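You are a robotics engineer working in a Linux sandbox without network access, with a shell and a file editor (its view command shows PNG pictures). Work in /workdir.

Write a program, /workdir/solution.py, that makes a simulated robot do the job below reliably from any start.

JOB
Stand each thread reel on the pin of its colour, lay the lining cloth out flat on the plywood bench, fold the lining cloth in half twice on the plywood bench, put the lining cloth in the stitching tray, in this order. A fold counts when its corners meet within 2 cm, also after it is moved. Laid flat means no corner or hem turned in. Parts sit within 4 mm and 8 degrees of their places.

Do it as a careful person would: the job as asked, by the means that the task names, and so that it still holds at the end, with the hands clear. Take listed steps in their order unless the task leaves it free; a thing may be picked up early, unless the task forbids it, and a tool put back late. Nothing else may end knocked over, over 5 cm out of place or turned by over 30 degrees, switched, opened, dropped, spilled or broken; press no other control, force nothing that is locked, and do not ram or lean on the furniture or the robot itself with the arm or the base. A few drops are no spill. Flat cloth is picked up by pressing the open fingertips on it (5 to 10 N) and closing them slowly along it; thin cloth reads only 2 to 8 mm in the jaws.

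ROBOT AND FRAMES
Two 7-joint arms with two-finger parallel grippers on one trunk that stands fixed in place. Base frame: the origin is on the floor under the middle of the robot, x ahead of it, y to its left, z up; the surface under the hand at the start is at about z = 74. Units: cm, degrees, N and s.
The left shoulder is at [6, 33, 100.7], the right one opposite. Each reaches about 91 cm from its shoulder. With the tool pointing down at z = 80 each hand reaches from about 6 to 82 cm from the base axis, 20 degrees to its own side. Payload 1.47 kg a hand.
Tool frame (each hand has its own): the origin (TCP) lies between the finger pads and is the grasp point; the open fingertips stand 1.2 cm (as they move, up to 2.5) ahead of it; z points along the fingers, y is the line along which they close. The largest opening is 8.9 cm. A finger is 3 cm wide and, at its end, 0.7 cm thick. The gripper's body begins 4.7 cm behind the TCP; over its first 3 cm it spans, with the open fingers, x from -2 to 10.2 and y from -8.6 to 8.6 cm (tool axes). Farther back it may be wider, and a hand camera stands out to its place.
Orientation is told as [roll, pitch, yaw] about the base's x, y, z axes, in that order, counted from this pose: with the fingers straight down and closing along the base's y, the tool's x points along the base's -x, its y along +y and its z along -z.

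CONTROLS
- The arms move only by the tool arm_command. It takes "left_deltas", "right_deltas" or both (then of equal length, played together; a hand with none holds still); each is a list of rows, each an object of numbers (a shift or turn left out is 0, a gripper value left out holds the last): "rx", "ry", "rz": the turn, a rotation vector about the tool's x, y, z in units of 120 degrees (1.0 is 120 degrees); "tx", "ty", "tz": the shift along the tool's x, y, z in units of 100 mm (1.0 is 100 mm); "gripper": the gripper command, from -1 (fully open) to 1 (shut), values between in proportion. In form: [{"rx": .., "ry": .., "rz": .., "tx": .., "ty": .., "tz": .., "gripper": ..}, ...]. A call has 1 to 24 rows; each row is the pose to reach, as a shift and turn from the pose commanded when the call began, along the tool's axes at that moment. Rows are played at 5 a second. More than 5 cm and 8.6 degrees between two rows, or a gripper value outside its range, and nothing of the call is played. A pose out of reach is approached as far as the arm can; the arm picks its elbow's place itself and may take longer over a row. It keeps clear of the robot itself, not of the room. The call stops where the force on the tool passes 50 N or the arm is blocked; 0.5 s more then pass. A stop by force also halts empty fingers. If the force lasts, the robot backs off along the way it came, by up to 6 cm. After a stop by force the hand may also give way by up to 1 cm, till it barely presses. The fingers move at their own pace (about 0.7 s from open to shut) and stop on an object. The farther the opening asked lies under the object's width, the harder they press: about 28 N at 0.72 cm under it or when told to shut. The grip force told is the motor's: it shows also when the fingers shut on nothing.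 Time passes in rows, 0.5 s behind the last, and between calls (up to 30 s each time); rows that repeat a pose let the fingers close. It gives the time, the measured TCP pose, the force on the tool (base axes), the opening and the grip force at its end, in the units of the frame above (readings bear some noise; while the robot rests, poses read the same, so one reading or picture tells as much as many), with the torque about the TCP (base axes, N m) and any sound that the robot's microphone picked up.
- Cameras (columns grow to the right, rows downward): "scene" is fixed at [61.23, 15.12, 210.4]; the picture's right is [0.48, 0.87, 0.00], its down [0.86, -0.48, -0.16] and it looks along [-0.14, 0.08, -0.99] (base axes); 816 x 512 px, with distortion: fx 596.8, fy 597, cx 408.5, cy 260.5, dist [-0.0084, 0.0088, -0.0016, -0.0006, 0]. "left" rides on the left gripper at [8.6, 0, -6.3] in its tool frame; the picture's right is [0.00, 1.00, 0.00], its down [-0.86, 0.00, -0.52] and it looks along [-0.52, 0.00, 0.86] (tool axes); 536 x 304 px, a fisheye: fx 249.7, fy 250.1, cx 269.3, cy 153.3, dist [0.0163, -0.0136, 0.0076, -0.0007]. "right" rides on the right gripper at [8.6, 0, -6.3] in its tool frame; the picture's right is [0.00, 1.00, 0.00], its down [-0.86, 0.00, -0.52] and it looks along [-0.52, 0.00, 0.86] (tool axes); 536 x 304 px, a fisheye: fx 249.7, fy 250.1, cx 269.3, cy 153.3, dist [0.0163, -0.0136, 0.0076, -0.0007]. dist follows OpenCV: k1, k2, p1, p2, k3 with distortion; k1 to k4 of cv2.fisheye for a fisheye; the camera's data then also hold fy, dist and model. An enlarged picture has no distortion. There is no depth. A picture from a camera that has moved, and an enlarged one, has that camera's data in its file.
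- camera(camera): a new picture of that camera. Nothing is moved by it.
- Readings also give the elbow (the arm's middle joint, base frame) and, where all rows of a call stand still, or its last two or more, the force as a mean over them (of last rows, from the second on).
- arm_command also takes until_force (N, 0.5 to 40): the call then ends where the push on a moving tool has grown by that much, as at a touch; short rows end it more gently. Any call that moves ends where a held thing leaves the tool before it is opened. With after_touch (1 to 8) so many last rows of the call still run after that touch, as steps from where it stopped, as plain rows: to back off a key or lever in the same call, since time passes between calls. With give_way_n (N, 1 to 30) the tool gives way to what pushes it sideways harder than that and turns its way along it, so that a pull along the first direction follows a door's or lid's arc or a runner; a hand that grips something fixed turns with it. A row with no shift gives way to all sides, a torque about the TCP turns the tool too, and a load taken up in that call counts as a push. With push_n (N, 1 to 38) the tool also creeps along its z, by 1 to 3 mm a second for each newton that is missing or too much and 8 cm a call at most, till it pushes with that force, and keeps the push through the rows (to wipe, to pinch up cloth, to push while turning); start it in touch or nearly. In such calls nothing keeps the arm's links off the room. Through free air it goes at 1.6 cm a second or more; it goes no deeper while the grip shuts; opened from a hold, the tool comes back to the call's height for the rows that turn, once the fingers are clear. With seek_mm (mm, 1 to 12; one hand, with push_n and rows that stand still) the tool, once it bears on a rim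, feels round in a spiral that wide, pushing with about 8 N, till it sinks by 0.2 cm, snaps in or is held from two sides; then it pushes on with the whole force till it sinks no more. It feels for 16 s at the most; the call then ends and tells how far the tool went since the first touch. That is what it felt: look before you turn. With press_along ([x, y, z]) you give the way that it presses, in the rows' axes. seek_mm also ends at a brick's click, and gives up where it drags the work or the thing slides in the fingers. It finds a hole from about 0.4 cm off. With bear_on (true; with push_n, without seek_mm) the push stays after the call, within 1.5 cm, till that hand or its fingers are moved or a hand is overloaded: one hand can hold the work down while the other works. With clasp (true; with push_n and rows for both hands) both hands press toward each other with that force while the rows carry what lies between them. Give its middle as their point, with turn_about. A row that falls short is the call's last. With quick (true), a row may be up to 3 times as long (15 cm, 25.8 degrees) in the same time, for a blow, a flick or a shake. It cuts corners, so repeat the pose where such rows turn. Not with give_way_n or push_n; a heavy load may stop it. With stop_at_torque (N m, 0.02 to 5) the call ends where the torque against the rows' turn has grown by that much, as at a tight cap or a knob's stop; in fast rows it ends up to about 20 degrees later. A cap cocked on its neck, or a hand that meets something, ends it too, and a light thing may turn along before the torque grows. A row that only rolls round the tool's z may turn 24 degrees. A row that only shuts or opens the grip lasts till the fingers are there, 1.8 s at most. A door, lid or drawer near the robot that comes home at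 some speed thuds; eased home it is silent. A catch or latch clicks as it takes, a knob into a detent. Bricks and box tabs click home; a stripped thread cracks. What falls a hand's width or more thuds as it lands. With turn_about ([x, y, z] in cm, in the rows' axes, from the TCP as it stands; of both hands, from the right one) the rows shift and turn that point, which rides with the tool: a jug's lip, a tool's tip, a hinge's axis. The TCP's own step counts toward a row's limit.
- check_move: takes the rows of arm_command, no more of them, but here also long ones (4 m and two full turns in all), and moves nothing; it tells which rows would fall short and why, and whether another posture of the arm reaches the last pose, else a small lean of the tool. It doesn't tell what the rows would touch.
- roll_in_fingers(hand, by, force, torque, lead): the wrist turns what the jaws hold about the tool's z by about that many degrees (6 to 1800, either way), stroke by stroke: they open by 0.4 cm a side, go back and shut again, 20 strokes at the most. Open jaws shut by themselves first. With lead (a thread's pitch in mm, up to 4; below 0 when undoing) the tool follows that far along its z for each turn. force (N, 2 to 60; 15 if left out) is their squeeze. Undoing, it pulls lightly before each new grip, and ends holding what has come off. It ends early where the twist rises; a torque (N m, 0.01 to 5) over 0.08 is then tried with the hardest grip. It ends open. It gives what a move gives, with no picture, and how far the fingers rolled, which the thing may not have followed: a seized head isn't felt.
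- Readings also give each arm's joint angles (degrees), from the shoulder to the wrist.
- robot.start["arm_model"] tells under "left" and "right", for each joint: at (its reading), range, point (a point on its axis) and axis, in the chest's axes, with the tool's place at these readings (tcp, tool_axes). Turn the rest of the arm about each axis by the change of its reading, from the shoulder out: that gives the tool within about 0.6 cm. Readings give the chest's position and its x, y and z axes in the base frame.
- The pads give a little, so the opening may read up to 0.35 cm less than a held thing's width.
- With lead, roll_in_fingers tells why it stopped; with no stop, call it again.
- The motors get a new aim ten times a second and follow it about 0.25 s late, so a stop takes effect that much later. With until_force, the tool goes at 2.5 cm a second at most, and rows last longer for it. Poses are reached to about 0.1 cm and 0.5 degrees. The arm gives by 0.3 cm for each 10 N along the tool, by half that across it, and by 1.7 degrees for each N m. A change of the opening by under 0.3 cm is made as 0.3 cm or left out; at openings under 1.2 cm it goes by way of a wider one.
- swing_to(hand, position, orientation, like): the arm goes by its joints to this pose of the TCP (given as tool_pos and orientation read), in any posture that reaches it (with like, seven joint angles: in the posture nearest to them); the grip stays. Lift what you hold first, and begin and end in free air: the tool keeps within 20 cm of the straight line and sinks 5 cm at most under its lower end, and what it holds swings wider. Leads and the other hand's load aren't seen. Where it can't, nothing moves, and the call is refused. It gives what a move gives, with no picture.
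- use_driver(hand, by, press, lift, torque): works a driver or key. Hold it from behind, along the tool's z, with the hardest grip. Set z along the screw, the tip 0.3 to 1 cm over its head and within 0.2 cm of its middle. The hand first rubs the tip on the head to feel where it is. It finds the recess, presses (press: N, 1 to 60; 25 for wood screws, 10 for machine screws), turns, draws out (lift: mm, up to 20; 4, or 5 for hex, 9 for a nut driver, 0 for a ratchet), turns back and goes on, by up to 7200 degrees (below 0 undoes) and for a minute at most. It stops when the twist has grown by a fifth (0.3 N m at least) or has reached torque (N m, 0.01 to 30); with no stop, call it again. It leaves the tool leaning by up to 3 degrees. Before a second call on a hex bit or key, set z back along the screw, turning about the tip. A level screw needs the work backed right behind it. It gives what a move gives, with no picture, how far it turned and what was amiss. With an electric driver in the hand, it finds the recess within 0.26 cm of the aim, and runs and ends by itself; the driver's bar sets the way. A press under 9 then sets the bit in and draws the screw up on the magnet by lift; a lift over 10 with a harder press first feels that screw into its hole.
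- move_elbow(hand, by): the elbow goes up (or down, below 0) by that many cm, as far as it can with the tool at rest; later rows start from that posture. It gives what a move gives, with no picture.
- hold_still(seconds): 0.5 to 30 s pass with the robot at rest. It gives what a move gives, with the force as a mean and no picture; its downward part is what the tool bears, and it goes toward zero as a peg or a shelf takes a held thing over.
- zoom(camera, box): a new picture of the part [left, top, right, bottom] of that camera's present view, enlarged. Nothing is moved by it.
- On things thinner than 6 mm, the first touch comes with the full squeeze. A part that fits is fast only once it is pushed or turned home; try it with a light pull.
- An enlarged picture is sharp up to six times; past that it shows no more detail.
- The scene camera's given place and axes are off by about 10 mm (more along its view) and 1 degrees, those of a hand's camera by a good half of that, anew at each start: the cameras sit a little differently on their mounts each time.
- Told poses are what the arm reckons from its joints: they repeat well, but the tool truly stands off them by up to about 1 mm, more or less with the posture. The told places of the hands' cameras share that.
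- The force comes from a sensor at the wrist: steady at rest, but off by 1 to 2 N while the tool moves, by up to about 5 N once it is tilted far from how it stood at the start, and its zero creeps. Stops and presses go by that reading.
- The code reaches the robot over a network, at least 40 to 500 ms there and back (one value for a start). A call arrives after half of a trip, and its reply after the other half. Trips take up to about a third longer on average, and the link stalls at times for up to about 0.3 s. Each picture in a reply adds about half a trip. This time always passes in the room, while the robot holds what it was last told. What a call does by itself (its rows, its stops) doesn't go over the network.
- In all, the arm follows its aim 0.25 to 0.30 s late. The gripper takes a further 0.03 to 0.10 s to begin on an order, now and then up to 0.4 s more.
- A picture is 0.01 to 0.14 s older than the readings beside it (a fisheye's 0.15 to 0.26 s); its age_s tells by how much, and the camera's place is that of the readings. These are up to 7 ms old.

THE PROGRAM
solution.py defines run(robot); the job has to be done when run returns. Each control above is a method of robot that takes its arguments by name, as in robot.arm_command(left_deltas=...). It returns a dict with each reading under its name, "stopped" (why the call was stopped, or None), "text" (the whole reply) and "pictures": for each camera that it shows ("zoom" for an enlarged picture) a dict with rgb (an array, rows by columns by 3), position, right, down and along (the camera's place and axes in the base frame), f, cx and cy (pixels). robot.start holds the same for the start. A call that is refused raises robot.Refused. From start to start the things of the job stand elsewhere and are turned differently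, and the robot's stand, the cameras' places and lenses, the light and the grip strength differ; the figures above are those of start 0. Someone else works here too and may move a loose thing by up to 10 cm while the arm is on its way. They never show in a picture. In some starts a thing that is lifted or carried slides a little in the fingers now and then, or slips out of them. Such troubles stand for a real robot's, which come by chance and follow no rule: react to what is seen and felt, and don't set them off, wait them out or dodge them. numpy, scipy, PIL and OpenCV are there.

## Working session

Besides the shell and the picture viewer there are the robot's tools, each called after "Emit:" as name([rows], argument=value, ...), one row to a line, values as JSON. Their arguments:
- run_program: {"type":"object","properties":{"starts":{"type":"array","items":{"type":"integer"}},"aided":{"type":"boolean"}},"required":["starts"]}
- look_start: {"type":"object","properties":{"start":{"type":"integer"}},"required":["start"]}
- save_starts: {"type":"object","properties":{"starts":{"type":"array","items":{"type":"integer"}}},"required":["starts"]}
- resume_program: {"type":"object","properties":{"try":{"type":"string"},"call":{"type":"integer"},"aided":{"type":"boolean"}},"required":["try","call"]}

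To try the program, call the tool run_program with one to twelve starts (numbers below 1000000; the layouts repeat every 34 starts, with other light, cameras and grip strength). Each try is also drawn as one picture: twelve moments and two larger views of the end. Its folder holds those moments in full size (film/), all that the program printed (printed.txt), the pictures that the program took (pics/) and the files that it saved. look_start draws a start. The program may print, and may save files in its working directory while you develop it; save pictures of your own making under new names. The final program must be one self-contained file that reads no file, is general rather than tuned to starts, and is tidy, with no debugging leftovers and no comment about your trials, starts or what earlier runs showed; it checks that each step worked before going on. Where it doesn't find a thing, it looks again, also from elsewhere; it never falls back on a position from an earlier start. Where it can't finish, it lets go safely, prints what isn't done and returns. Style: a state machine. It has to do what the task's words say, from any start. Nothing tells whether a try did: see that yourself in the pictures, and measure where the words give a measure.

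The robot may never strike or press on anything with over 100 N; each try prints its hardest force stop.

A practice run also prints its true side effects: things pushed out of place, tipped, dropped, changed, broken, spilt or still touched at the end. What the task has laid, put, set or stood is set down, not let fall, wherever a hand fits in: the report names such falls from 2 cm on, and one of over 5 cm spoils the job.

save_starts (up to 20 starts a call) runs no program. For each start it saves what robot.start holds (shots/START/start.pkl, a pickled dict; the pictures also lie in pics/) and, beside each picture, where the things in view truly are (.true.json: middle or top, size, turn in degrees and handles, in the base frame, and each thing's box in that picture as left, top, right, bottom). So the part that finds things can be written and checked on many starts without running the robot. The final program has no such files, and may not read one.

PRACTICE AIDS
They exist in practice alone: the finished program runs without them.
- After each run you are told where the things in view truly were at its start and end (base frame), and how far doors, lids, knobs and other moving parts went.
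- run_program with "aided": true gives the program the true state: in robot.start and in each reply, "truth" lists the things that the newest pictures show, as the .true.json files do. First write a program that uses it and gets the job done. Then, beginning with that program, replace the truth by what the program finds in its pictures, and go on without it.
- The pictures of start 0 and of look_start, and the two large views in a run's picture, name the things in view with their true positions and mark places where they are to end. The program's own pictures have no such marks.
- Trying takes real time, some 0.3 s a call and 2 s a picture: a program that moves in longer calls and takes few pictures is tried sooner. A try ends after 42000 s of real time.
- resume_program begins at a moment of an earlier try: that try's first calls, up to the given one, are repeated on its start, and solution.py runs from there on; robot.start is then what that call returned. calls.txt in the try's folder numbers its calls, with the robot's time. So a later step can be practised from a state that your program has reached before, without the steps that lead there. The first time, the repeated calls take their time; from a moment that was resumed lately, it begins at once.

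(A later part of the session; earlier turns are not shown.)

```bash
cd /workdir; sed -n 286,475p src/h_cloth.py
```

```text
            if not again or all(pushes[hand] > pinch.force / 2 for hand, (pinch, _) in grips.items()):
                return aims, heights
            body.check(body.play({hand: [(pose, None)] for hand, pose in poses(heights).items()}, aims))

    def pinch(self, grips):
        """Presses the open fingers on the cloth, shuts them along the bench and eases off."""
        aims, heights = self.press(grips, {hand: pinch.opening for hand, (pinch, _) in grips.items()})
        self.holding = {**self.holding, **grips}
        reply = self.body.play({hand: pinch.levelled(self.body.moment(hand)).closing(turn, heights[hand]) for hand, (pinch, turn) in grips.items()}, aims)
        if reply["stopped"]:
            self.body.move({hand: self.body.pose(hand).raised(0.4) for hand in grips}, {"open": dict.fromkeys(grips, 0.0), "wait": 0.8})
        self.note_holds()

    def note_holds(self):
        self.holding = {hand: grip for hand, grip in self.holding.items() if self.body.opening(hand) > 0.05}

    def approach(self, routes):
        """Goes to the beginning of routes and on down toward the cloth."""
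        for hand in set(HANDS) - {route.hand for route in routes}:
            self.place.park(hand)
        for route in sorted(routes, key=lambda route: -route.keys[0].pos[0]):
            self.place.go(route)
        self.body.move({**{route.hand: route.keys[1].raised(7.0) for route in routes},
                        "open": {route.hand: route.note[0].opening for route in routes}})

    def take(self, routes):
        """Pinches the cloth at the beginning of routes. Returns whether all hands hold it."""
        self.approach(routes)
        self.pinch({route.hand: route.note for route in routes})
        return len(self.holding) == len(routes)

    def spread(self, grips):
        """Presses the shut fingers down and opens them along the bench, which draws flat what they held."""
        aims, heights = self.press(grips, dict.fromkeys(grips, 0.0))
        tracks = {}
        for hand, (pinch, turn) in grips.items():
            z = heights[hand]
            steps = [(opening, z) for opening in (0.0, *np.linspace(1.3, pinch.opening, 9))]
            steps += [(pinch.opening, height) for height in (z, z + 1.0, *np.linspace(z + 4.0, TRAVEL_Z - 2.0, 4))]
            tracks[hand] = [(pinch.pose(turn, opening, height), opening) for opening, height in steps]
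        self.holding = {}
        self.body.check(self.body.play(tracks, aims))

    def release(self, opening, down, opened, *onward):
        """Opens the fingers slowly on their way from one pose to the next, and takes them onward."""
        self.holding = {}
        self.body.check(self.body.play({hand: [(down[hand].blend(pose, t), opening * t) for t in (*np.linspace(0.3, 1.0, 5), 1.0, 1.0)]
                                        for hand, pose in opened.items()}))
        self.body.move(*onward[:-1], {**onward[-1], "speed": 16.0}, speed=6.0)

    def slide(self, routes):
        self.approach(routes)
        aims, heights = self.press({route.hand: route.note for route in routes}, {route.hand: route.note[0].opening for route in routes})
        count = 2 + max(steps_needed(*route.keys[1:3], 1.2, 7.0) for route in routes)
        tracks = {route.hand: [(pose.raised(heights[route.hand] - BENCH_Z), None) for pose in between([route.keys[k] for k in (1, 1, 2, 2)], (1, count, 2))]
                  for route in routes}
        self.body.check(self.body.play(tracks, aims))
        if self.body.attempt(*legs(routes, -1))["stopped"]:
            self.body.move(*legs(routes, -1))

    def trailing(self, hand, goal, back, turn, runs, lean, opening):
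        """The poses to lower a hanging cloth by runs and heights to a goal, so that it trails out behind, and to leave it."""
        *high, low, down = [at(goal + run * back, BENCH_Z + height) for run, height in runs]
        poses = [self.body.arm[hand].reaching(point, turn.heading, turn.lean) for point in high]
        turn = turn.leaning(lean * back)
        opened = turn.touching(down - at((opening / 2 - 0.75) * back, 0.0), opening)
        return poses + [turn.touching(low), turn.touching(down), opened, opened.raised(5.0), opened.at_height(TRAVEL_Z)]

    def trail_down(self, steps, speed):
        """Goes through the legs by which a hanging cloth is trailed out, till the fingers are down."""
        *hung, touch, drag, low, down = steps
        self.body.move(*hung, {"wait": 1.0}, speed=1.4 * speed)
        self.body.move(touch, drag, low, speed=speed)
        self.body.move(down, until_force=TOUCH)
        return unit(sum(low[hand].tips - down[hand].tips for hand in down)[:2])

    # Laying it out.

    def places_to_lay(self, width, aheads=(3.0, 5.5, 8.0, 11.0, 14.0), yaws=range(-20, 21, 4)):
        """Frames for the cloth's near edge, some way ahead of the bench's, between tray and board; the
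        best first. A cloth that overhangs needs room to be drawn back."""
        place, drawn = self.place, max(3.0 - min(aheads), 0.0)
        frames = [Frame(place.corner + [ahead, aside], yaw) for ahead in aheads for aside in np.arange(45.0, 95.0) for yaw in yaws]
        shape = spread_out(width, drawn)
        points = np.array([frame.place(shape) for frame in frames])
        free = place.bare(np.maximum(points, place.corner + [7.0 * (drawn > 0), 0.0]), 1.2).min(1)
        costs = (5 * np.maximum(3.0 - free, 0) - 0.3 * np.minimum(free, 7.0) + 0.3 * np.abs(points[..., 0].min(1) - 29.0)
                 + np.array([abs(frame.yaw) / 5 + abs(frame.centre[1]) / 10 for frame in frames]))
        return [frames[k] for k in distinct(frames, costs, 12)]

    def lift_routes(self, tips, top_layer, hang, backward):
        """Routes on which hands sweep up tips of the cloth, or pinch only their top layer, and hold it
        up between them over a place. Unless it may be backward, the hem that they hold ends facing the robot."""
        points = {hand: tip.point for hand, tip in tips.items()}
        middle = self.cloth.rim.mean(0)
        chords = {hand: points.get(OTHER[hand], middle) - points[hand] for hand in tips}
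        width = np.clip(length(chords["left"]) - 5.0, 17.0, 30.0) if len(tips) == 2 else 0.0
        options = {}
        for hand, tip in tips.items():
            toward = 1 if (tip.ways[0] - tip.ways[1]) @ chords[hand] > 0 else -1
            along = tip.ways[toward < 0]
            swing = wrap(-90 * SIDE[hand] - bearing(chords[hand])) + wrap(bearing(chords[hand]) - bearing(along))
            end = hang + [0.0, SIDE[hand] * width / 2]
            turned = width / 2 * unit(unit(-chords[hand]) + [0.0, SIDE[hand]])
            midway = (np.mean(list(points.values()), 0) + hang) / 2 + turned

            def onward(hand, pinch, turn, swing=swing * (width > 0), midway=midway, end=end):
                arm = self.body.arm[hand]
                for lean in (0.0, 25.0):
                    yield lean / 5, [turn.touching(at(pinch.spot, BENCH_Z + 9.0)),
                                     arm.reaching(at(midway, 102.0), turn.heading + swing / 2, lean * way(arm.outward(midway))),
                                     arm.reaching(at(end, 122.0), turn.heading + swing, lean * way(arm.outward(end)))]

            inward = toward * across(along)
            if width and way(bearing(inward) + swing)[0] < 0 and not backward:
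                return []
            sweeps = [(tip.point + (CORNER_INSET + skew / 40) * along + CORNER_SWEEP * inward, way(skew) @ [inward, along]) for skew in (0.0, 40.0)]
            pinches = [Pinch(spot + 0.5 * along, sweep, 5.0) if top_layer else Pinch(spot, sweep, CORNER_SWEEP + 1.5, anchored=True) for spot, sweep in sweeps]
            options[hand] = self.pinch_options(hand, pinches, -np.add(*tip.ways), onward)
        return self.cloth_routes(options)

    def lift_choices(self, spread, stuck, top_layer):
        """Yields lists of ways to take the cloth, the best first: by two tips, or else by one. A cloth
        that is spread, or has not opened further, is best taken by another side than last time; in the
        end not by a long one, if that doesn't fit between tray and board."""
        cloth, laid_away = self.cloth, self.trailed[0] < 0
        broadside = self.places_to_lay(CLOTH_SIDES[1], [3.0], (-4, 0, 4))[0].place(spread_out(CLOTH_SIDES[1]))
        cramped = cloth.area > 0.95 * CLOTH_AREA and self.place.bare(broadside).min() < 0.7
        if spread:
            same = cloth.area < 0.9 * CLOTH_AREA and not stuck and not laid_away
            liking = (0.6 + stuck) * np.array([same, 1.0, 2.0 * (laid_away or stuck == 2)])
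        else:
            liking = {1: (0.0, 0.5, 3.0), 2: (0.0, 3.0, 0.5)}.get(stuck, (0.0, 0.0, 0.0))

        def worth(pair):
            side = (pair[0].point + pair[1].point) / 2 - cloth.rim.mean(0)
            fit = 0.25 if cramped and length(pair[0].point - pair[1].point) > 39.0 else 1.0
            return fit * cloth.worth(*pair) * (1.0 + (length(side) > 4.0) * liking[np.digitize(unit(side) @ self.trailed, (-0.7, 0.7))])

        tips = [tip for tip in cloth.tips if tip.point[0] > self.place.corner[0] + (-1.0 if top_layer else 2.0)] or cloth.tips
        pairs = sorted(((a, b) for a, b in itertools.combinations(tips, 2) if length(a.point - b.point) > 17), key=worth, reverse=True)
        for pair in pairs[:8] if spread or stuck < 4 else []:
            yield [dict(zip(HANDS, pair)), dict(zip(HANDS, pair[::-1]))]
        for tip in sorted(tips, key=lambda tip: -tip.quality):
            yield [{hand: tip} for hand in HANDS]

    def lift_cloth(self):
        """Takes the cloth by what look like the ends of an edge, holds it up and stretches it. If it
        may lie double, every other try takes only the top layer; a spoilt fold is opened from its hems."""
        body, area = self.body, self.cloth.area
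        self.tries["stuck"] = 1 if self.folds else 0 if area > 1.04 * self.lifted_area else self.tries["stuck"] + 1
        if self.folds and not self.place.in_tray(self.cloth.rim.mean(0)):
            self.trailed = -self.trailed
        self.folds, self.cloth_steps, self.lifted_area, self.packet = 0, 0, area, None
        self.tries["pinches"] = self.tries["strokes"] = self.tries["pushes"] = self.tries["scoops"] = 0
        spread, stuck = area > 0.8 * CLOTH_AREA and self.tries["stuck"] < 9, self.tries["stuck"] % 5
        top_layer = stuck % 2 and not spread
        hang = self.places_to_lay(CLOTH_SIDES[0])[0].place([24.0, 0.0])
        routes = first_of(cheapest(self.lift_routes(tips, top_layer, hang, backward) for tips in ways)
                          for ways in self.lift_choices(spread, stuck, top_layer) for backward in (False, True))
        if not routes:
            raise Setback("no hand can take the lining cloth")
        if not self.take(routes):
            missed = {route.hand: route.note for route in routes if route.hand not in self.holding}
            body.move({hand: body.pose(hand).raised(4.0) for hand in missed})
            self.pinch({hand: (replace(pinch, spot=pinch.spot + 2.0 * unit(self.cloth.rim.mean(0) - pinch.spot)), turn)
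                        for hand, (pinch, turn) in missed.items()})
        if len(self.holding) < (len(routes) if area > 0.33 * CLOTH_AREA else 1):
            raise Setback("the lining cloth is not in the fingers")
        body.move(*legs(routes, 2))
        for route in routes:
            body.raise_elbow(route.hand)
        if len(self.holding) == 2:
            spare = (np.hypot(*CLOTH_SIDES) - 6.0 - length(routes[0].keys[-1].tips - routes[1].keys[-1].tips)) / 2
            body.attempt({route.hand: route.keys[-1].shifted([0.0, SIDE[route.hand] * spare]) for route in routes}, until_force=2.5)
        return self.lay_cloth

    def lay_options(self, frame, width, away, drags):
        """For each holding hand, the ways to trail the cloth out in a frame, away from the robot or
        toward it. Without drags it is draped over the bench's edge."""
        hem = width + 2 * CORNER_INSET
        span = CLOTH_SIDES[int(hem < np.mean(CLOTH_SIDES))]
        back, hang = frame.axes[0] * (-1 if away else 1), span - 2.3 + 4.0 * (hem < 32.0)
        options = {}
        for hand in self.holding:
            arm, here = self.body.arm[hand], self.body.pose(hand)
            goal = frame.place([span - 3.0 if away else 3.0, SIDE[hand] * width / 2])
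            options[hand] = []
            runs = trail(hang, *drags) if drags else drape(hang, (self.place.corner[0] - goal[0]) / back[0])
            runs += [(4.0, 4.0), (0.0, 2.5)]
```

```bash
cd /workdir; sed -n 700,870p src/h_cloth.py; cat src/z_main.py
```

```text
        up, *over, down = legs(routes, 2, -4)
        self.body.move({**up, "speed": 6.0}, *over, speed=12.0)
        self.body.move(down, until_force=TOUCH)
        self.release(3.0, *legs(routes, -5))
        return self.look_at_cloth

    # Putting it away.

    def push_routes(self, packet, shift):
        """Routes for a hand to push the folded cloth by one end of its first fold, about in line with
        its middle, with the fingers apart if there is room."""
        corners, toward_fold = packet.corners, packet.toward_fold
        k = int(np.argmin(side_middles(corners) @ toward_fold * np.sign(shift @ toward_fold)))
        side, inward = side_of(corners, k)
        slant, half, wide = shift / (shift @ inward), length(side - corners[k]), 0.5 + min(self.cloth.unevenness, 1.2)
        in_line = (side - corners.mean(0)) @ inward * slant @ across(inward)

        def routes(opening, sweep, front, gap, aside):
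            room = half - 2.0 - 0.4 * opening
            spot = side + np.clip(aside, -room, room) * across(inward) - gap * slant - front * inward
            return self.either_hand(Pinch(spot, sweep, opening, 4.0, most_tilt=16.0), sliding(shift + gap * slant))

        return routes(8.0, across(inward), 1.5, wide, in_line) or first_of(
            routes(0.0, inward, FINGER_THICKNESS, gap, aside) for aside in (0.4 * in_line, 0.0, in_line) for gap in (wide, 0.1))

    @property
    def gap(self):
        """The room for a finger between the bench and the robot's stand, which the arms shun."""
        return self.place.corner[0] - STAND_FRONT - 2.47

    def scoop_for(self, packet, cant=0.0):
        """The scoop for the folded cloth's near side, at the loose corners, which it keeps together."""
        middle, inward, width, span = packet.near_side
        aside = -(width / 2 - SCOOP_INSET) * np.sign(across(inward) @ packet.toward_fold) * across(inward)
        overhang, cant = self.place.corner[0] - (middle + aside)[0], cant if self.gap > 2.0 else min(cant, 23.0)
        opening, widest = (np.minimum(overhang + np.array([0.7 + 1.5 * abs(inward[1]), 3.0]), self.gap) + SCOOP_BRINK) * way(cant)[0]
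        return Scoop(middle + aside + [overhang + SCOOP_BRINK, 0.0], way(0.0), opening, 5.0, most_tilt=28.0,
                     cant=cant, overhang=overhang, widest=widest, inward=inward, aside=aside, span=span)

    def push_plans(self, packet):
        """The cost, the first and the whole shift of ways to push the folded cloth till a little of it
        overhangs the bench's front edge, the easiest first. It arches up unless it is pushed nearly
        along its first fold, so it goes aslant, best by its loose ends, or zigzag."""
        place, scoop = self.place, self.scoop_for(packet)
        least, best, most = OVERHANGS[int(self.gap < 2.0)]
        inward, aside, short = scoop.inward, -unit(scoop.aside), (best - scoop.overhang) / scoop.inward[0]
        rim = np.linspace(packet.corners, np.roll(packet.corners, 1, 0), 10).reshape(-1, 2)
        plans = {0: (-25.0, np.zeros(2), np.zeros(2))} if least < scoop.overhang < most else {}
        for there, back in list(itertools.product(range(0, 33, 2), range(0, 29, 2)))[1:]:
            ahead = short + (there - back) * aside[0] / inward[0]
            slant = ahead / (there + back)
            first, whole = (there or -back) * aside - (there or back) * slant * inward, (there - back) * aside - ahead * inward
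            cost = 150 * max(abs(slant) - 0.25, 0.0) + 0.2 * (there + back) + 30 * (back > 0)
            if abs(slant) < 0.6 and cost < plans.get(there - back, [np.inf])[0]:
                lane = rim[:, None] + [first / 2, first, (first + whole) / 2, whole]
                if place.bare(np.maximum(lane, place.corner + [1.0, 0.0])).min() > min(place.bare(rim).min(), 0.0) - 0.5:
                    plans[there - back] = cost, first, whole
        return sorted(plans.values(), key=lambda plan: plan[0])

    def way_to_tray(self, packet, carries):
        """The cost of the easiest way, the routes for its first push, if any, and those from the edge
        to the tray. It is best if the push may fall short."""
        known, plans = {}, self.push_plans(packet)
        ways = sorted(((12.0 * rank + plan[0] + more, *plan[1:], short, *carry) for rank, carry in enumerate(carries) for plan in plans
                       for short, more in ((2.0, 0.0), (0.0, 20.0))), key=lambda way: way[0])
        for cost, first, whole, short, cant, carry in ways:
            key = tuple(first)
            if first.any() and key not in known:
                known[key] = self.push_routes(packet, first + (0.3 if first @ packet.toward_fold > 0 else 1.0) * unit(first))
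            early, there = (self.scoop_for(replace(packet, corners=packet.corners + whole - [0.0, less * np.sign(whole[1])]), cant) for less in (short, 0.0))
            routes = known.get(key, True) and self.routes_to_tray(early, carry, known) and self.routes_to_tray(there, carry, known)
            if routes:
                return cost, known.get(key), routes
        return None

    def push_to_edge(self):
        """Pushes the folded cloth toward a place at the edge from which a hand can take it to the tray."""
        self.tries["pushes"] += 1
        self.packet = self.packet or Packet(self.cloth.corners, self.toward_fold)
        way_on = self.tries["pushes"] < 12 and self.way_to_tray(self.packet.moved_to(self.cloth.corners), CARRIES)
        if not way_on:
            return self.lift_cloth
        _, pushes, self.routes = way_on
        if not pushes:
            return self.put_in_tray
        self.slide(pushes)
        return self.look_at_cloth

    def tray_route(self, lift, flip, tilt, lean):
        """The route on which a hand that has lifted the folded cloth draws it in over the tray's rim."""
        tray, arm, (scoop, turn), options = self.place.tray, self.body.arm[lift.hand], lift.note, []
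        hang = scoop.hang
        stops = (hang + 7.0, hang + 7.0, 1.0), (hang + 7.0, hang + 2.0, 1.0), (hang - 1.0, hang - 2.0, 1.0), (hang / 2 - 1.0, hang / 2 + 0.5, 0.8)
        for quarter, shift in itertools.product(range(4), (0.0, 1.0, -1.0)):
            back = way(tray.yaw + 90 * quarter)
            room = TRAY_BAY_HALF[1 - quarter % 2] - length(scoop.aside) - SCOOP_INSET - 1.5
            side = tray.place(TRAY_BAY) + (TRAY_BAY_HALF[quarter % 2] - 2.2 - scoop.span + SCOOP_DEPTH) * back + shift * room * across(back)
            swing = bearing(back) - bearing(scoop.inward) + flip
            end, outward = Frame(side, swing).place(scoop.aside), way(arm.outward(side))
            last = turn.turned(swing, turn.pos).leaning(lean * outward)
            down = scoop.hanging(arm, last, end, swing, flip, tilt, stops)
            winding = arm.unwound(down[0]).heading - down[0].heading
            for cost, poses in endings(last, at(end, TRAY_FLOOR_Z + 1.0), -back, ((15, 3), (0, 3), (0, 0))):
                keys = [*down, *poses, poses[-1].shifted(-16.0 * outward).at_height(TRAVEL_Z)]
                options.append((cost / 2 + 10 * abs(shift), [key.turned(winding, key.pos) for key in keys]))
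        return next(iter(self.cloth_routes({lift.hand: options}, 3.0)), None)

    def routes_to_tray(self, scoop, carries, known):
        """Routes for a hand to scoop the folded cloth up and to lay it in the tray; known keeps them."""
        def onward(hand, _, turn):
            shut = scoop.risen(turn, 0.0)
            for tilt in (30.0, 0.0):
                stops = (0.0, 3.0, 0.0), (1.0, 5.0, 0.3), (9.0, scoop.hang - 7.0, 1.0), (12.0, scoop.hang + 7.0, 1.0)
                yield 15.0 - tilt / 2, [shut, *scoop.hanging(self.body.arm[hand], turn, shut.tips[:2], 0.0, 0.0, tilt, stops)]

        where = round(scoop.spot[1]), round(scoop.overhang, 2), scoop.cant
        if where not in known:
            lifts = [route for hand in HANDS for route in self.body.routes(hand, self.pinch_options(hand, [scoop], way(0.0), onward), scoop.opening,
                                                                           self.place.blocks(), self.place.parking(OTHER[hand]).postures)]
            known[where] = sorted((lift for lift in lifts if lift.room > 0), key=lambda lift: lift.price)
        for carry, lift in itertools.product(carries, known[where]):
            turn = lift.note[1]
            key = carry, lift.hand, round(wrap(turn.heading - bearing(scoop.sweep))), round(way(turn.heading) @ turn.lean)
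            if key not in known:
                known[key] = self.tray_route(lift, *carry)
            if known[key]:
                return lift, known[key]
        return None

    def put_in_tray(self):
        """The opening tells whether the fingers have all four layers; if not, they leave them where they were."""
        body, (lift, lay) = self.body, self.routes
        hand, (scoop, turn) = lift.hand, lift.note
        least, most = FOUR_LAYERS[0] - 0.02 * self.tries["scoops"], FOUR_LAYERS[1]
        self.tries["scoops"] += 1
        if self.take([lift]):
            for leg in legs([lift], 3, 5):
                if least < body.opening(hand) < most:
                    body.move(leg, speed=8.0)
            if least < body.opening(hand) < most:
                body.move(*legs([lift], 5), speed=12.0)
                body.travel(lay, self.place.overall(BENCH_Z + scoop.hang))
                self.trail_down(legs([lay], 1, -4), 9.0)
                self.trailed, self.touch_up = unit((lay.keys[-6].tips - lay.keys[-5].tips)[:2]), self.pat_in_tray
                self.release(3.0, *legs([lay], -5))
                return self.look_at_cloth
            body.move(*legs([lift], 2, 3), speed=6.0)
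        opened, out = (scoop.pose(turn, scoop.widest, BENCH_Z + z) for z in (0.9, 5.0))
        self.release(scoop.widest, *({hand: pose} for pose in (body.pose(hand), opened, out, out.at_height(TRAVEL_Z))))
        return self.look_at_cloth

    def recover_cloth(self):
        """After a setback: a hanging cloth is laid down, a low one let go; then hands up and another look."""
        body = self.body
        self.note_holds()
        self.tries["hanging"] += 1
        if any(body.pose(hand).pos[2] > TRAVEL_Z for hand in self.holding) and self.tries["hanging"] % 3:
            return self.lay_cloth
        if self.holding:
            body.attempt({hand: body.pose(hand).at_height(BENCH_Z + 4.0) for hand in self.holding}, until_force=8)
        body.move({"open": dict.fromkeys(HANDS, PINCH_OPENING), "wait": 0.6})
        self.holding = {}
        for hand in HANDS:
            body.withdraw(hand, TRAVEL_Z, self.place.blocks())
        return self.look_at_cloth


# ---------------------------------------------------------------- the state machine

MOST_STATES, MOST_SETBACKS, MOST_SECONDS = 400, 40, 3000.0
CLOTH_STEPS = ("laid out flat", "folded once", "folded twice", "in the stitching tray")


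class Job(ReelStates, ClothStates):
    """Each state does one step, checks it and returns the next state. A setback leads to the
    fallback state of the present part of the job."""

    def __init__(self, robot):
        self.body = Body(robot)
        self.place = Workplace(self.body)
        self.fallback = self.survey
        self.tries = Counter()
        self.colour = self.hand = self.tilt = self.spot = self.lying = None
        self.last_seen = at(self.place.corner + [25.0, 95.0], BENCH_Z)
        self.gripping, self.barred = False, []
        self.cloth = self.touch_up = self.toward_fold = self.ridge = self.packet = self.routes = None
        self.holding = {}
        self.folds = self.cloth_steps = self.lifted_area = 0
        self.trailed = way(0.0)

    def run(self):
        state = self.survey
        for _ in range(MOST_STATES):
            if not state or self.tries["setbacks"] > MOST_SETBACKS or self.body.readings["time_s"] > MOST_SECONDS:
                break
            try:
                state = self.enter(state)
            except (Setback, self.body.robot.Refused):
                self.tries["setbacks"] += 1
                state = self.fallback
        if state:
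            self.give_up()
        for colour in set(COLOURS) - self.place.seated:
            print(f"Not done: the {colour} reel is not on its pin.")
        for step in CLOTH_STEPS[self.cloth_steps:]:
            print(f"Not done: the lining cloth is not {step}.")

    def enter(self, state):
        return state()

    def give_up(self):
        """Sets down what a hand holds and takes both hands up."""
        body = self.body
        holders = [self.hand] if self.gripping else list(self.holding)
        with suppress(Setback, body.robot.Refused):
            if holders:
                body.attempt({hand: body.pose(hand).at_height(BENCH_Z + 3.5) for hand in holders}, until_force=3)
            body.attempt({"open": dict.fromkeys(HANDS, PINCH_OPENING), "wait": 0.8})
            for hand in HANDS:
                body.withdraw(hand, TRAVEL_Z, self.place.furniture())


def run(robot):
    Job(robot).run()
```

```bash
cd /workdir; cat src/e_outline.py; cat exp/dbg.py exp/quick.py exp/x12.py exp/mix.py; cat build.sh
```

```text
# ---------------------------------------------------------------- seeing the cloth

def cloth_share(seen):
    """From 0 beside the red cloth to 1 on it; a half on its edge."""
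    return np.nan_to_num(np.clip(seen[..., 1] / 0.84, 0, 1) * (seen[..., 2] < 0.17 + 0.25 * seen[..., 1]))


def largest_patch(mask):
    labels, count = ndimage.label(ndimage.binary_opening(mask, iterations=2))
    if not count:
        return labels > 0
    patch = labels == 1 + np.bincount(labels.ravel())[1:].argmax()
    return ndimage.binary_fill_holes(ndimage.binary_dilation(patch, iterations=3, mask=mask))


def fit_line(points):
    """A point of the line through points, its way from first to last, and how far they stray from it."""
    middle = points.mean(0)
    _, spread, axes = np.linalg.svd(points - middle, full_matrices=False)
    return middle, axes[0] * np.sign(axes[0] @ (points[-1] - points[0]) + 1e-9), spread[1] / math.sqrt(len(points))


def crossing(a, a_way, b, b_way):
    return a + a_way * ((b - a) @ across(b_way)) / (a_way @ across(b_way) + 1e-9)


@dataclass
class Tip:
    """A point of the cloth's outline that juts out. ways: along the outline, ahead and back.
    corner: where these would meet. quality: from 0 to 1, how much it looks like a free corner of the cloth."""
    index: int
    point: np.ndarray
    ways: tuple
    corner: np.ndarray
    quality: float


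class Outline:
    """The cloth as a view shows it in the plan. rim: points around it, anticlockwise, STEP apart."""

    STEP = 0.25

    def __init__(self, view, low, high, z=BENCH_Z + CLOTH_THICKNESS):
        self.grid = Grid(low, high, 0.125)
        seen = cv2.GaussianBlur(np.nan_to_num(view.tones_at(self.grid.points(z))), (0, 0), 0.8)
        self.mask = largest_patch(cloth_share(seen) > 0.5)
        self.area = self.mask.sum() * self.grid.cell ** 2
        if self.area < 60.0:
            raise Setback("the lining cloth is not to be seen")
        contours, _ = cv2.findContours(self.mask.astype(np.uint8), cv2.RETR_EXTERNAL, cv2.CHAIN_APPROX_NONE)
        rim = ndimage.gaussian_filter1d(self.grid.place(max(contours, key=len)[:, 0, ::-1]), 1.0, axis=0, mode="wrap")
        run = np.concatenate([[0.0], np.cumsum(length(np.diff(rim, axis=0)))])
        self.rim = np.column_stack([np.interp(np.arange(0.0, run[-1], self.STEP), run, line) for line in rim.T])
        self.depth = ndimage.distance_transform_edt(self.mask) * self.grid.cell
        lightness = seen[..., 0]
        self.creases = np.abs(cv2.GaussianBlur(lightness, (0, 0), 1.0) - cv2.GaussianBlur(lightness, (0, 0), 3.0))

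    def inner_edges(self, inset=2.0):
        """The points inside the rim where a hem or a sharp fold shows."""
        return self.grid.place(np.argwhere((self.creases > 0.03) & (self.depth > inset)))

    def turned_back(self, corners=()):
        """Whether long edges show inside the rim, or short ones near some corners."""
        near = [(length(self.inner_edges(1.0) - corner) < 5.0).sum() for corner in corners]
        return max([len(self.inner_edges()) / 12, *near]) * self.grid.cell ** 2 > 0.5

    def stretch(self, index, start, end):
        """The rim's points between two distances along it from a point."""
        steps = np.linspace(start, end, round(abs(end - start) / self.STEP) + 1) / self.STEP
        return self.rim[(index + np.round(steps).astype(int)) % len(self.rim)]

    @cached_property
    def tips(self):
        ahead, back = unit(np.roll(self.rim, -8, 0) - self.rim), unit(self.rim - np.roll(self.rim, 8, 0))
        turn = np.degrees(np.arctan2((across(back.T).T * ahead).sum(1), (back * ahead).sum(1)))
        return [self.tip(k) for k in np.flatnonzero((turn > 30) & (turn == ndimage.maximum_filter1d(turn, 21, mode="wrap")))]

    def tip(self, index):
        (a, ahead, a_stray), (b, back, b_stray) = (fit_line(self.stretch(index, 0.75 * s, 5.0 * s)) for s in (1, -1))
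        point = self.rim[index]
        angle = (bearing(back) - bearing(ahead)) % 360
        corner = crossing(a, ahead, b, back)
        blunt = length(corner - point)
        inside = point + Grid((0.0, 0.0), (6.0, 6.0), 0.25).points(0.0)[..., :2] @ np.array([ahead, back])
        inside = inside[self.grid.read(self.depth, inside) > 0.9]
        creased = np.mean(self.grid.read(self.creases, inside) > 0.02) if len(inside) else 1.0
        quality = (np.interp(angle, (15, 50, 78, 100, 125, 160), (0.5, 0.8, 1.0, 1.0, 0.3, 0.1))
                   * np.interp(blunt, (0.4, 1.2), (1.0, 0.5))
                   * np.interp(a_stray + b_stray, (0.08, 0.3), (1.0, 0.6))
                   * np.interp(creased, (0.02, 0.3), (1.0, 0.6)))
        return Tip(index, point, (ahead, back), corner if blunt < 1.5 else point, float(quality))

    def worth(self, a, b):
        """How likely it is that the cloth falls open when it hangs from two tips: most of all if
        a whole edge runs from the one to the other."""
        apart = length(a.point - b.point)
        run = self.STEP * min((a.index - b.index) % len(self.rim), (b.index - a.index) % len(self.rim))
        whole = max(np.interp(run - side, (-9.0, -1.0, 1.0, 5.0), (0.0, 1.0, 1.0, 0.0)) * weight
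                    for side, weight in zip(CLOTH_SIDES, (1.0, 0.85)))
        straight = np.interp(apart / run, (0.82, 0.95, 0.99), (0.0, 0.8, 1.0))
        return (a.quality + b.quality + min(a.quality, b.quality)) * (0.4 + whole * straight) * min(apart / 32.0, 1.0)

    @cached_property
    def corners(self):
        """Those of the four-sided figure that fits the rim, anticlockwise."""
        corners = cv2.boxPoints(cv2.minAreaRect(self.rim.astype(np.float32))).astype(float)
        for tolerance in (3.0, 1.0):
            sides = []
            for a, b in zip(corners, np.roll(corners, -1, 0)):
                along, off = Frame(a, bearing(b - a)).local(self.rim).T
                near = (np.abs(off) < tolerance) & (along > tolerance) & (along < length(b - a) - tolerance)
                sides.append(fit_line(self.rim[near])[:2] if near.sum() > 20 else (a, unit(b - a)))
            corners = np.array([crossing(*sides[k - 1], *sides[k]) for k in range(4)])
        return corners

    @property
    def sides(self):
        return length(np.roll(self.corners, -1, 0) - self.corners)

    @property
    def bluntness(self):
        """How far the rim stays from a corner of its figure at the most."""
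        return length(self.rim[:, None] - self.corners).min(0).max()

    @property
    def unevenness(self):
        """How far the rim and its figure are apart at the most."""
        figure = self.corners.astype(np.float32)
        return max(self.bluntness, *(abs(cv2.pointPolygonTest(figure, tuple(point), True)) for point in self.rim[::2]))


import time as _time, json as _json, traceback as _tb
np.set_printoptions(precision=2,suppress=True,linewidth=200)
_t0=_time.time()
_log=open('log.txt','w')
_n=[0]
LIMIT=[3300,900]
class _Watchdog(BaseException): pass
_states=[0]; _cloth=[0]
def log(*a,**k): print(*a,file=_log,flush=True,**k)
def truth(b,name): return [t for t in b.readings.get('truth',[]) if t['name']==name]
def cloth_truth(b):
    c=truth(b,'lining cloth')
    return c[0] if c else None
_jl=open('joints.jsonl','w')
_call=Body.call
def _logged(self,control,**a):
    if _time.time()-_t0>LIMIT[0] or _n[0]>LIMIT[1]:
        log('WATCHDOG'); raise _Watchdog()
    _n[0]+=1; before={h:self.joints(h) for h in HANDS}
    try: r=_call(self,control,**a)
    except self.robot.Refused as e:
        log(f'  #{_n[0]} REFUSED',e); raise
    _jl.write(_json.dumps({'n':_n[0],'control':control,'args':a,**{k:v for k,v in r.items() if k not in('pictures',)}})+'\n'); _jl.flush()
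    if control in('camera','zoom'):
        log(f"  #{_n[0]} {control} {a['camera']}")
        for p in r['pictures'].values(): p['n']=_n[0]
        return r
    s=f"  #{_n[0]} [{r.get('time_s',0):.1f}s real {_time.time()-_t0:.0f} cpu {_time.process_time():.0f}] {control[:5]} { {k:v for k,v in a.items() if isinstance(v,(int,float))} or ''}"
    for h in HANDS:
        if h+'_deltas' in a or a.get('hand')==h:
            p=self.pose(h); s+=f" {h[0].upper()} {p.pos} h{p.heading:.0f} l{np.round(p.lean)} w{self.opening(h)} F{self.force(h)} T{np.round(np.array(r[h+'_wrist_torque'])@p.axes,2)}"
            if 'like' in a: s+=f" dq {np.abs(self.joints(h)-before[h]).max():.0f} off {np.abs(self.joints(h)-a['like']).max():.1f}"
    log(s)
    ex=[l for l in r['text'].split('\n') if not l.startswith(('left_','right_','chest','time_s','left joints','right joints','taken','stops so far','hardest'))]
    if ex: log('       ',' '.join(ex)[:260])
    c=cloth_truth(self)
    if c and _cloth[0] and control=='arm_command': log('      C',' '.join(','.join(map(str,p)) for p in c['own_corners']),c['lies_open'],c['top_z'])
    return r
Body.call=_logged
_enter=Job.enter
def _entered(self,state):
    _states[0]+=1
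    if _states[0]>600 or _time.time()-_t0>LIMIT[0]:
        log('WATCHDOG'); raise _Watchdog()
    log('STATE',state.__name__,*([self.colour,self.hand,self.tilt,self.spot] if 'reel' in state.__name__ else []))
    try: nxt=_enter(self,state)
    except (Setback,self.body.robot.Refused) as e:
        log('SETBACK',e); raise
    except Exception:
        log('CRASH',_tb.format_exc()); raise
    if state.__name__=='begin_cloth': _cloth[0]=1
    if state.__name__=='look_at_cloth':
        o=self.cloth; c=cloth_truth(self.body)
        log(f'  LOOK #{_n[0]} area {o.area:.0f} sides {o.sides} uneven {o.unevenness:.1f} folds {self.cloth_steps-1 if self.cloth_steps else None} stuck {self.tries["stuck"]}',c and (c['lies_open'],c['own_corners']))
    if state.__name__ in('survey','begin_cloth'):
        p=self.place
        for c in p.cameras.values(): log('CAM',c.name,c.error)
        log('PLACE',p.corner,p.tray,p.board,p.standing)
        _json.dump({'cams':{c.name:[c.error.tolist(),c.wood.tolist()] for c in p.cameras.values()},'corner':p.corner.tolist(),'tray':[*p.tray.centre,p.tray.yaw],'board':p.board and [*p.board.centre,p.board.yaw]},open('calib.json','w'))
    if state.__name__=='find_reel': log('  LYING',self.lying,self.place.standing.get(self.colour))
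    if self.body.readings.get('truth') and 'reel' in state.__name__ and state.__name__ not in('choose_reel','plan_reel'):
        log('  TRUTH',[(*t['centre'],t['tilt']) for t in truth(self.body,'thread reel')])
    return nxt
Job.enter=_entered
_pinch=Job.pinch
def _pinched(self,grips):
    _pinch(self,grips)
    for h,(p,t) in grips.items(): log(f'  PINCH {h} spot {p.spot} in {bearing(p.sweep):.0f} ridge {not p.anchored} open {p.opening} F {p.force} h{t.heading:.0f} lean {np.round(t.lean)} -> w {self.body.opening(h)}')
    for h,(p,t) in grips.items():
        c=cloth_truth(self.body)
        if isinstance(p,Scoop) and c:
            q=self.body.pose(h); C=np.array(c['own_corners']); r=(C-q.tips)@q.axes
            log(f'  NOTE jaw over {p.overhang:.1f} S {length(C[:,None]-C).max():.1f} up',-r[:,2].round(1),'x',r[:,0].round(1),'y',r[:,1].round(1))
Job.pinch=_pinched
_trail=Job.trail_down
def _trailed(self,steps,*a):
    h=next(iter(steps[0])); d=steps[-1][h].tips-steps[-5][h].tips
    log(f'  TRAIL hands {len(steps[0])} dir {bearing(d):.0f} run {length(d[:2]):.0f}',*[f'{h} {p.tips} h{p.heading:.0f} l{np.round(p.lean)} hung h{steps[-5][h].heading:.0f} l{np.round(steps[-5][h].lean)}' for h,p in steps[-1].items()])
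    return _trail(self,steps,*a)
Job.trail_down=_trailed
_run=run
def run(robot):
    try: _run(robot)
    except _Watchdog: print('WATCHDOG')

# practice only: stand the loose reels aside instead of pinning them
def _choose(self):
    p=self.place
    for c in COLOURS:
        if self.tries[c]<8 and (c not in p.standing or p.standing[c][1]<p.board.centre[1]-5):
            self.colour=c; self.tries[c]+=1
            if c not in p.standing: return self.find_reel
            for tilt in GRIP_TILTS:
                if not self.reel_route('left',p.standing[c],tilt,REEL_OPENING): continue
                for x in (52,58,46,64,40):
                    s=at([x,p.board.centre[1]+10],79.6)
                    if min(length(s[:2]-t[:2]) for t in p.standing.values())>5 and self.reel_route('left',s,tilt,REEL_OPENING):
                        self.hand,self.tilt,self.spot='left',tilt,s; return self.take_reel
            return self.choose_reel
    return self.begin_cloth
_choose.__name__='choose_reel'
Job.choose_reel=_choose

LIMIT[:]=[2400,3000]
_look=Job.look_at_cloth
def _look2(self):
    n=_look(self); log('  MISFIT',*[f'{self.misfit(k):.2f}' for k in range(3)],f'bare {self.place.bare(self.cloth.rim).min():.1f}')
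    if n is None: log('DONE'); raise _Watchdog()
    return n
_look2.__name__='look_at_cloth'
Job.look_at_cloth=_look2
MOST_SECONDS=9000

_full_choose=ReelStates.choose_reel
def _mixed(self):
    t=[t for t in self.body.robot.start['truth'] if t['name']=='stitching tray' and 'centre' in t]
    return _full_choose(self) if t and length(np.array([[41.4, -35.4], [60.8, -24.4], [53.8, -37.4], [55.9, -36.2]])-t[0]['centre'][:2]).min()<.3 else _choose(self)
_mixed.__name__='choose_reel'
Job.choose_reel=_mixed
LIMIT[0]=3000
#!/bin/bash
cd /workdir; cat src/*.py "$@" > solution.py; python -c "import ast;ast.parse(open('/workdir/solution.py').read())"
```

```bash
cd /workdir/dev; cat f2s.py | head -40; for r in 104 110 112; do python f2s.py $r 2>&1 | cut -c1-220 | head -30; done
```

```text
import sys,re,glob,json,numpy as np
np.set_printoptions(precision=1,suppress=True)
out=[]
for d in sorted(sum([glob.glob(f'/workdir/runs/{r}_start*') for r in sys.argv[1:]],[])):
    L=open(d+'/log.txt').read().split('\n'); C=None; st=''; J=None
    for i,l in enumerate(L):
        if l.startswith('  LOOK'):
            m=re.search(r'#(\d+) area (\d+) .*uneven (\S+) folds (\S+) stuck \d+ (.*)',l); t=eval(m[5]); C=t and np.array(t[1]); n=m[1]
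        if l.startswith('STATE'): st=l.split()[1]
        if l.startswith('  PINCH') and st=='fold_again' and C is not None:
            J=J or {(r:=json.loads(x))['n']:r for x in open(d+'/joints.jsonl')}
            m=re.search(r'PINCH (\w+) spot \[\s*(\S+)\s+(\S+)\s*\] in (\S+) .*open (\S+) F (\S+) h(\S+) lean \[(.*)\] -> w (\S+)',l); h=m[1]
            s=np.array([float(m[2]),float(m[3])]); a=np.radians(float(m[4])); u=np.array([np.cos(a),np.sin(a),0]); v=np.array([-u[1],u[0],0])
            k=np.argsort(np.linalg.norm(C[:,:2]-s,axis=1))[:2]; k=k[np.argsort(C[k,2])]
            N=[int(re.search(r'#(\d+)',x)[1]) for x in L[i-14:i] if 'arm_c' in x]; n0=[q for q in N if 'until_force' in J[q]['args']][-1]
            F=np.subtract(J[N[-2]][h+'_ft_force'],J[n0][h+'_ft_force']); T=100*np.subtract(J[N[-2]][h+'_wrist_torque'],J[n0][h+'_wrist_torque']); rz=74-J[N[-2]][h+'_tool_pos'][2]
            r=np.array([(rz*F[0]-T[1])/F[2],(T[0]+rz*F[1])/F[2],0])
            C2=np.array([list(map(float,p.split(','))) for p in L[i-1].split()[1:5]])
            out.append((float(m[9]),f"{d.split('/')[-1][:3]} {d.split('start')[-1]:>2} #{n} {h[0]} in {m[4]:>3} o {m[5][:3]} lean {m[8]:9} W {m[9]:4} depth {(s-C[k,:2])@u[:2]} z {C[k,2]-74} Fz {F[2]:.0f} Fu {F@u:.1f} cop {r@u:.1f} side {r@v:.1f} moved {np.linalg.norm(C2[k,:2]-C[k,:2],axis=1)}"))
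for o in sorted(out): print(o[1])
104 26 #274 r in -91 o 5.9 lean  0. -0.   W 0.23 depth [3.9 4.3] z [0.1 0.1] Fz 11 Fu 2.4 cop 1.1 side -0.7 moved [2.5 2.2]
104  3 #346 l in -91 o 5.9 lean -16.   0. W 0.29 depth [4.2 3.9] z [0.1 0.3] Fz 24 Fu 0.3 cop -0.5 side 0.7 moved [2.  2.2]
104 20 #156 l in -91 o 5.9 lean  0. -0.   W 0.29 depth [3.9 4.2] z [0.1 0.6] Fz 18 Fu -0.7 cop -0.1 side 0.4 moved [2.4 2.1]
104 13 #117 l in  90 o 5.9 lean -7. -0.   W 0.35 depth [4.3 3.9] z [0.1 0.8] Fz 14 Fu 2.2 cop 0.5 side -1.4 moved [3.  2.1]
104 26 #288 l in  90 o 5.9 lean -7. -0.   W 0.35 depth [4.5 4. ] z [0.1 0.2] Fz 15 Fu 2.8 cop 1.2 side -1.0 moved [2.7 2.4]
104  8 #187 l in -91 o 5.9 lean -7.  0.   W 0.39 depth [4.1 3.9] z [0.4 0.5] Fz 20 Fu -1.8 cop -0.9 side 1.5 moved [1.7 1.8]
104 25 #106 r in -92 o 5.9 lean -16.   1. W 0.4  depth [3.3 4.5] z [0.1 0.1] Fz 14 Fu 2.7 cop 0.9 side 0.8 moved [1.3 1.6]
104 25 #293 l in  91 o 5.9 lean -16.  -0. W 0.4  depth [4.6 4.1] z [0.1 0.7] Fz 15 Fu 3.6 cop 1.4 side -0.9 moved [1.9 1.7]
104 30 #151 l in -90 o 5.9 lean -16.   0. W 0.4  depth [4.7 4.2] z [0.1 0.7] Fz 19 Fu -1.5 cop -1.3 side 0.6 moved [1.4 1.4]
104 11 #210 l in -91 o 5.9 lean -16.   0. W 0.41 depth [4.  2.3] z [0.1 0.2] Fz 23 Fu 0.0 cop -0.5 side 1.1 moved [1.5 1.2]
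104 32 #128 l in -91 o 5.1 lean -16.   0. W 0.41 depth [4.5 4.3] z [0.1 0.2] Fz 18 Fu 1.4 cop 0.1 side 0.7 moved [1.5 1.6]
104 13 #238 l in  91 o 5.9 lean -7. -0.   W 0.44 depth [3.9 4.5] z [0.6 0.6] Fz 15 Fu 2.6 cop 1.9 side -1.3 moved [1.6 1.4]
104  1 #125 r in -91 o 5.9 lean -7.  0.   W 0.55 depth [4.3 3.7] z [0.1 0.2] Fz 12 Fu 2.8 cop 1.3 side 1.6 moved [1.6 1.2]
110  4 #433 l in  90 o 5.9 lean -7. -0.   W 0.19 depth [4.3 4. ] z [0.2 0.3] Fz 16 Fu 1.6 cop 0.3 side -1.0 moved [3.4 3. ]
110 10 #115 l in  91 o 5.9 lean -16.  -0. W 0.19 depth [3.6 4.2] z [0.1 0.6] Fz 15 Fu 3.8 cop 1.8 side -0.5 moved [1.6 2.2]
110  0 #330 l in  90 o 5.9 lean  0. -0.   W 0.23 depth [4.1 4.1] z [0.1 1.1] Fz 18 Fu 0.4 cop 0.3 side -0.6 moved [3.3 2.6]
110 21 #315 l in -91 o 5.9 lean -7.  0.   W 0.24 depth [4.1 4.1] z [0.1 0.2] Fz 20 Fu -1.1 cop 0.1 side 1.4 moved [4.4 2.4]
110 27 #300 l in  92 o 5.9 lean -7. -0.   W 0.32 depth [3.6 4.4] z [0.1 0.1] Fz 14 Fu 2.5 cop 1.0 side -1.0 moved [3.5 1.9]
110  4 #203 l in  90 o 5.9 lean -7. -0.   W 0.38 depth [3.7 4.7] z [0.4 0.4] Fz 14 Fu 2.1 cop 0.4 side -0.9 moved [1.5 1.5]
110  7 #478 l in -92 o 5.9 lean -16.   1. W 0.38 depth [4.4 3.6] z [0.1 0.1] Fz 19 Fu -2.3 cop -1.2 side 1.0 moved [1.6 1.5]
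110 33 #308 l in -91 o 5.9 lean -7.  0.   W 0.38 depth [4.3 4.1] z [0.1 0.2] Fz 21 Fu 0.7 cop -0.3 side 1.3 moved [1.6 1.5]
110 10 #387 l in  92 o 5.9 lean -16.  -1. W 0.4  depth [4.5 3.9] z [0.1 0.1] Fz 15 Fu 3.3 cop 0.7 side -0.9 moved [1.6 1.6]
110 21 #339 l in  90 o 5.9 lean -7.  0.   W 0.44 depth [4.5 4.2] z [0.1 0.5] Fz 14 Fu 2.6 cop 1.3 side -1.0 moved [1.8 1.7]
110  7 #238 r in  90 o 5.9 lean 0. 0.     W 0.45 depth [4.7 4.6] z [0.1 0.2] Fz 2 Fu -0.6 cop 8.6 side -3.4 moved [1.2 1.3]
110 29 #124 r in -92 o 5.9 lean -7.  0.   W 0.52 depth [3.8 4.6] z [0.1 0.1] Fz 12 Fu 3.5 cop 1.2 side 0.9 moved [1.7 1.9]
110 18 #242 r in -90 o 5.9 lean -7.  0.   W 0.53 depth [4.4 3.6] z [0.1 0.2] Fz 12 Fu 3.2 cop 1.2 side 1.7 moved [1.5 1.6]
110 29 #503 r in -92 o 5.9 lean -7.  0.   W 0.6  depth [4.6 3.9] z [0.1 0.6] Fz 12 Fu 3.4 cop 1.4 side 1.0 moved [1.8 1.4]
112 219 #239 r in -91 o 6.3 lean -7.  0.   W 0.18 depth [4.7 3.9] z [0.1 0.2] Fz 13 Fu 2.4 cop 1.3 side 1.4 moved [1.6 1.3]
112 216 #355 r in -91 o 6.3 lean  0. -0.   W 0.2  depth [4.2 4.8] z [0.9 1.2] Fz 13 Fu 2.6 cop 2.2 side -0.3 moved [2.3 2.2]
112 206 #169 r in -91 o 6.3 lean  0. -0.   W 0.24 depth [4.3 4.7] z [0.1 0.1] Fz 12 Fu 2.4 cop 1.7 side -0.2 moved [3.4 2.1]
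112 210 #202 l in  92 o 6.3 lean -16.  -1. W 0.29 depth [5.  4.9] z [0.1 0.1] Fz 14 Fu 3.2 cop 1.8 side -0.8 moved [2.8 2.7]
112 226 #214 l in  92 o 6.3 lean -7. -0.   W 0.32 depth [5.  3.7] z [0.9 1.4] Fz 13 Fu 3.5 cop 2.0 side -1.6 moved [3.2 1.7]
112 207 #179 r in -91 o 6.3 lean -7.  0.   W 0.36 depth [4.6 4.6] z [0.1 0.1] Fz 10 Fu 2.2 cop 1.7 side 1.8 moved [2.5 2.4]
112 207 #463 r in -92 o 6.3 lean -7.  0.   W 0.4  depth [4.9 4.1] z [0.7 1.4] Fz 10 Fu 1.9 cop 0.5 side 1.1 moved [1.7 1.3]
112 232 #309 l in -90 o 6.3 lean -16.   0. W 0.4  depth [4.8 4.5] z [0.1 0.2] Fz 23 Fu -0.2 cop -0.7 side 0.8 moved [1.4 1.7]
112 219 #391 r in -91 o 6.3 lean -7.  0.   W 0.41 depth [4.1 4.9] z [0.1 0.1] Fz 12 Fu 2.3 cop 1.5 side 1.3 moved [2.9 3.4]
112 220 #148 l in -91 o 6.3 lean -7.  0.   W 0.44 depth [5. 4.] z [0.1 0.2] Fz 20 Fu -2.5 cop -1.0 side 1.2 moved [2.1 1.9]
112 220 #413 l in -90 o 6.3 lean 0. 0.     W 0.44 depth [4.6 4.2] z [0.2 0.2] Fz 20 Fu -0.6 cop 0.0 side -0.3 moved [2.1 2. ]
112 211 #241 r in -91 o 6.3 lean  0. -0.   W 0.48 depth [4.9 4.8] z [0.1 0.1] Fz 12 Fu 3.4 cop 2.0 side 0.0 moved [1.9 2.3]
112 216 #169 r in -93 o 6.3 lean  0. -0.   W 0.48 depth [5.1 4.4] z [0.1 0.1] Fz 12 Fu 3.0 cop 1.5 side -0.7 moved [2.5 2.2]
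112 210 #411 l in  90 o 6.3 lean -16.  -0. W 0.53 depth [5.1 4.2] z [0.1 0.5] Fz 12 Fu 2.4 cop 0.9 side -0.5 moved [1.7 1.7]
112 233 #171 r in -90 o 6.3 lean -7.  0.   W 0.53 depth [4.5 4.4] z [0.1 0.3] Fz 12 Fu 2.9 cop 1.2 side 1.4 moved [1.5 1.9]
112 235 #447 r in -91 o 6.3 lean  0. -0.   W 0.64 depth [4.1 4.6] z [0.5 0.6] Fz 13 Fu 3.0 cop 1.2 side 0.6 moved [1.7 1.6]
112 218 #147 r in -91 o 6.3 lean  0. -0.   W 0.68 depth [5.  4.1] z [0.1 0.2] Fz 12 Fu 3.5 cop 1.3 side -0.5 moved [1.4 1.5]
```

```bash
cd /workdir; ls; ls -d */ | head -20; nproc; ls /tmp/m1 /tmp/m2 | head -80 | tr '\n' ' '; cat dev/seq.py | head -30
```

```text
__pycache__
build.sh
dev
exp
joints.jsonl
log.txt
old
pics
runs
shots
solution.py
src
start0
tmp
__pycache__/
dev/
exp/
old/
pics/
runs/
shots/
src/
start0/
tmp/
2
/tmp/m1 /tmp/m2 import sys,re,glob,numpy as np
N={'lift_cloth':'Li','lay_cloth':'La','fold_once':'F1','fold_again':'F2','draw_back':'B','recover_cloth':'rec','pat_corners':'pat','pat_ends':'pe','pat_in_tray':'pt','stroke_corner':'sk','push_to_edge':'P','put_in_tray':'T'}
def spread(C,n):
    D=np.linalg.norm(C[:,None,:]-C[None],axis=2)
    return min(max(D[0,1],D[2,3]),max(D[0,3],D[1,2])) if n==1 else D.max()
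for d in sorted(glob.glob(f'/workdir/runs/{sys.argv[1]}_start*'),key=lambda d:int(d.split('start')[-1])):
    if len(sys.argv)>2 and d.split('start')[-1] not in sys.argv[2:]: continue
    o=[];on=0;look=None
    for l in open(d+'/log.txt'):
        if l.startswith('STATE begin_cloth') or l.startswith('MOMENT'): on=1
        if not on: continue
        if l.startswith('STATE'):
            n=l.split()[1]
            if n not in('look_at_cloth','begin_cloth'): o.append(N.get(n,n))
        elif l.startswith('  MISFIT'): mis=[float(v) for v in l.split()[1:4]]
        elif l.startswith('  PINCH') and o and o[-1][:2] in('F1','F2','T') : o[-1]+=' w'+l.split()[-1]
        elif l.startswith('  LOOK'):
            m=re.search(r'#(\d+) area (\d+) .*uneven (\S+) folds (\S+) stuck \d+ (.*)',l); t=eval(m[5]); a=int(m[2]); k=0 if a>1000 else 1 if a>620 else 2
            s=f'[#{m[1]} {a}'+(f' m{mis[k]:.1f}' if mis[k]<5 else '')
            if t and mis[k]<5 and k: s+=f' S{spread(np.array(t[1]),k):.1f}'
            o.append(s+']')
        elif l.startswith(('SETBACK','CRASH')): o.append('!'+l.strip()[8:40])
        elif l.startswith('DONE'): o.append('DONE')
    print(d.split('start')[-1],' '.join(o).replace('Li La','L'))
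```

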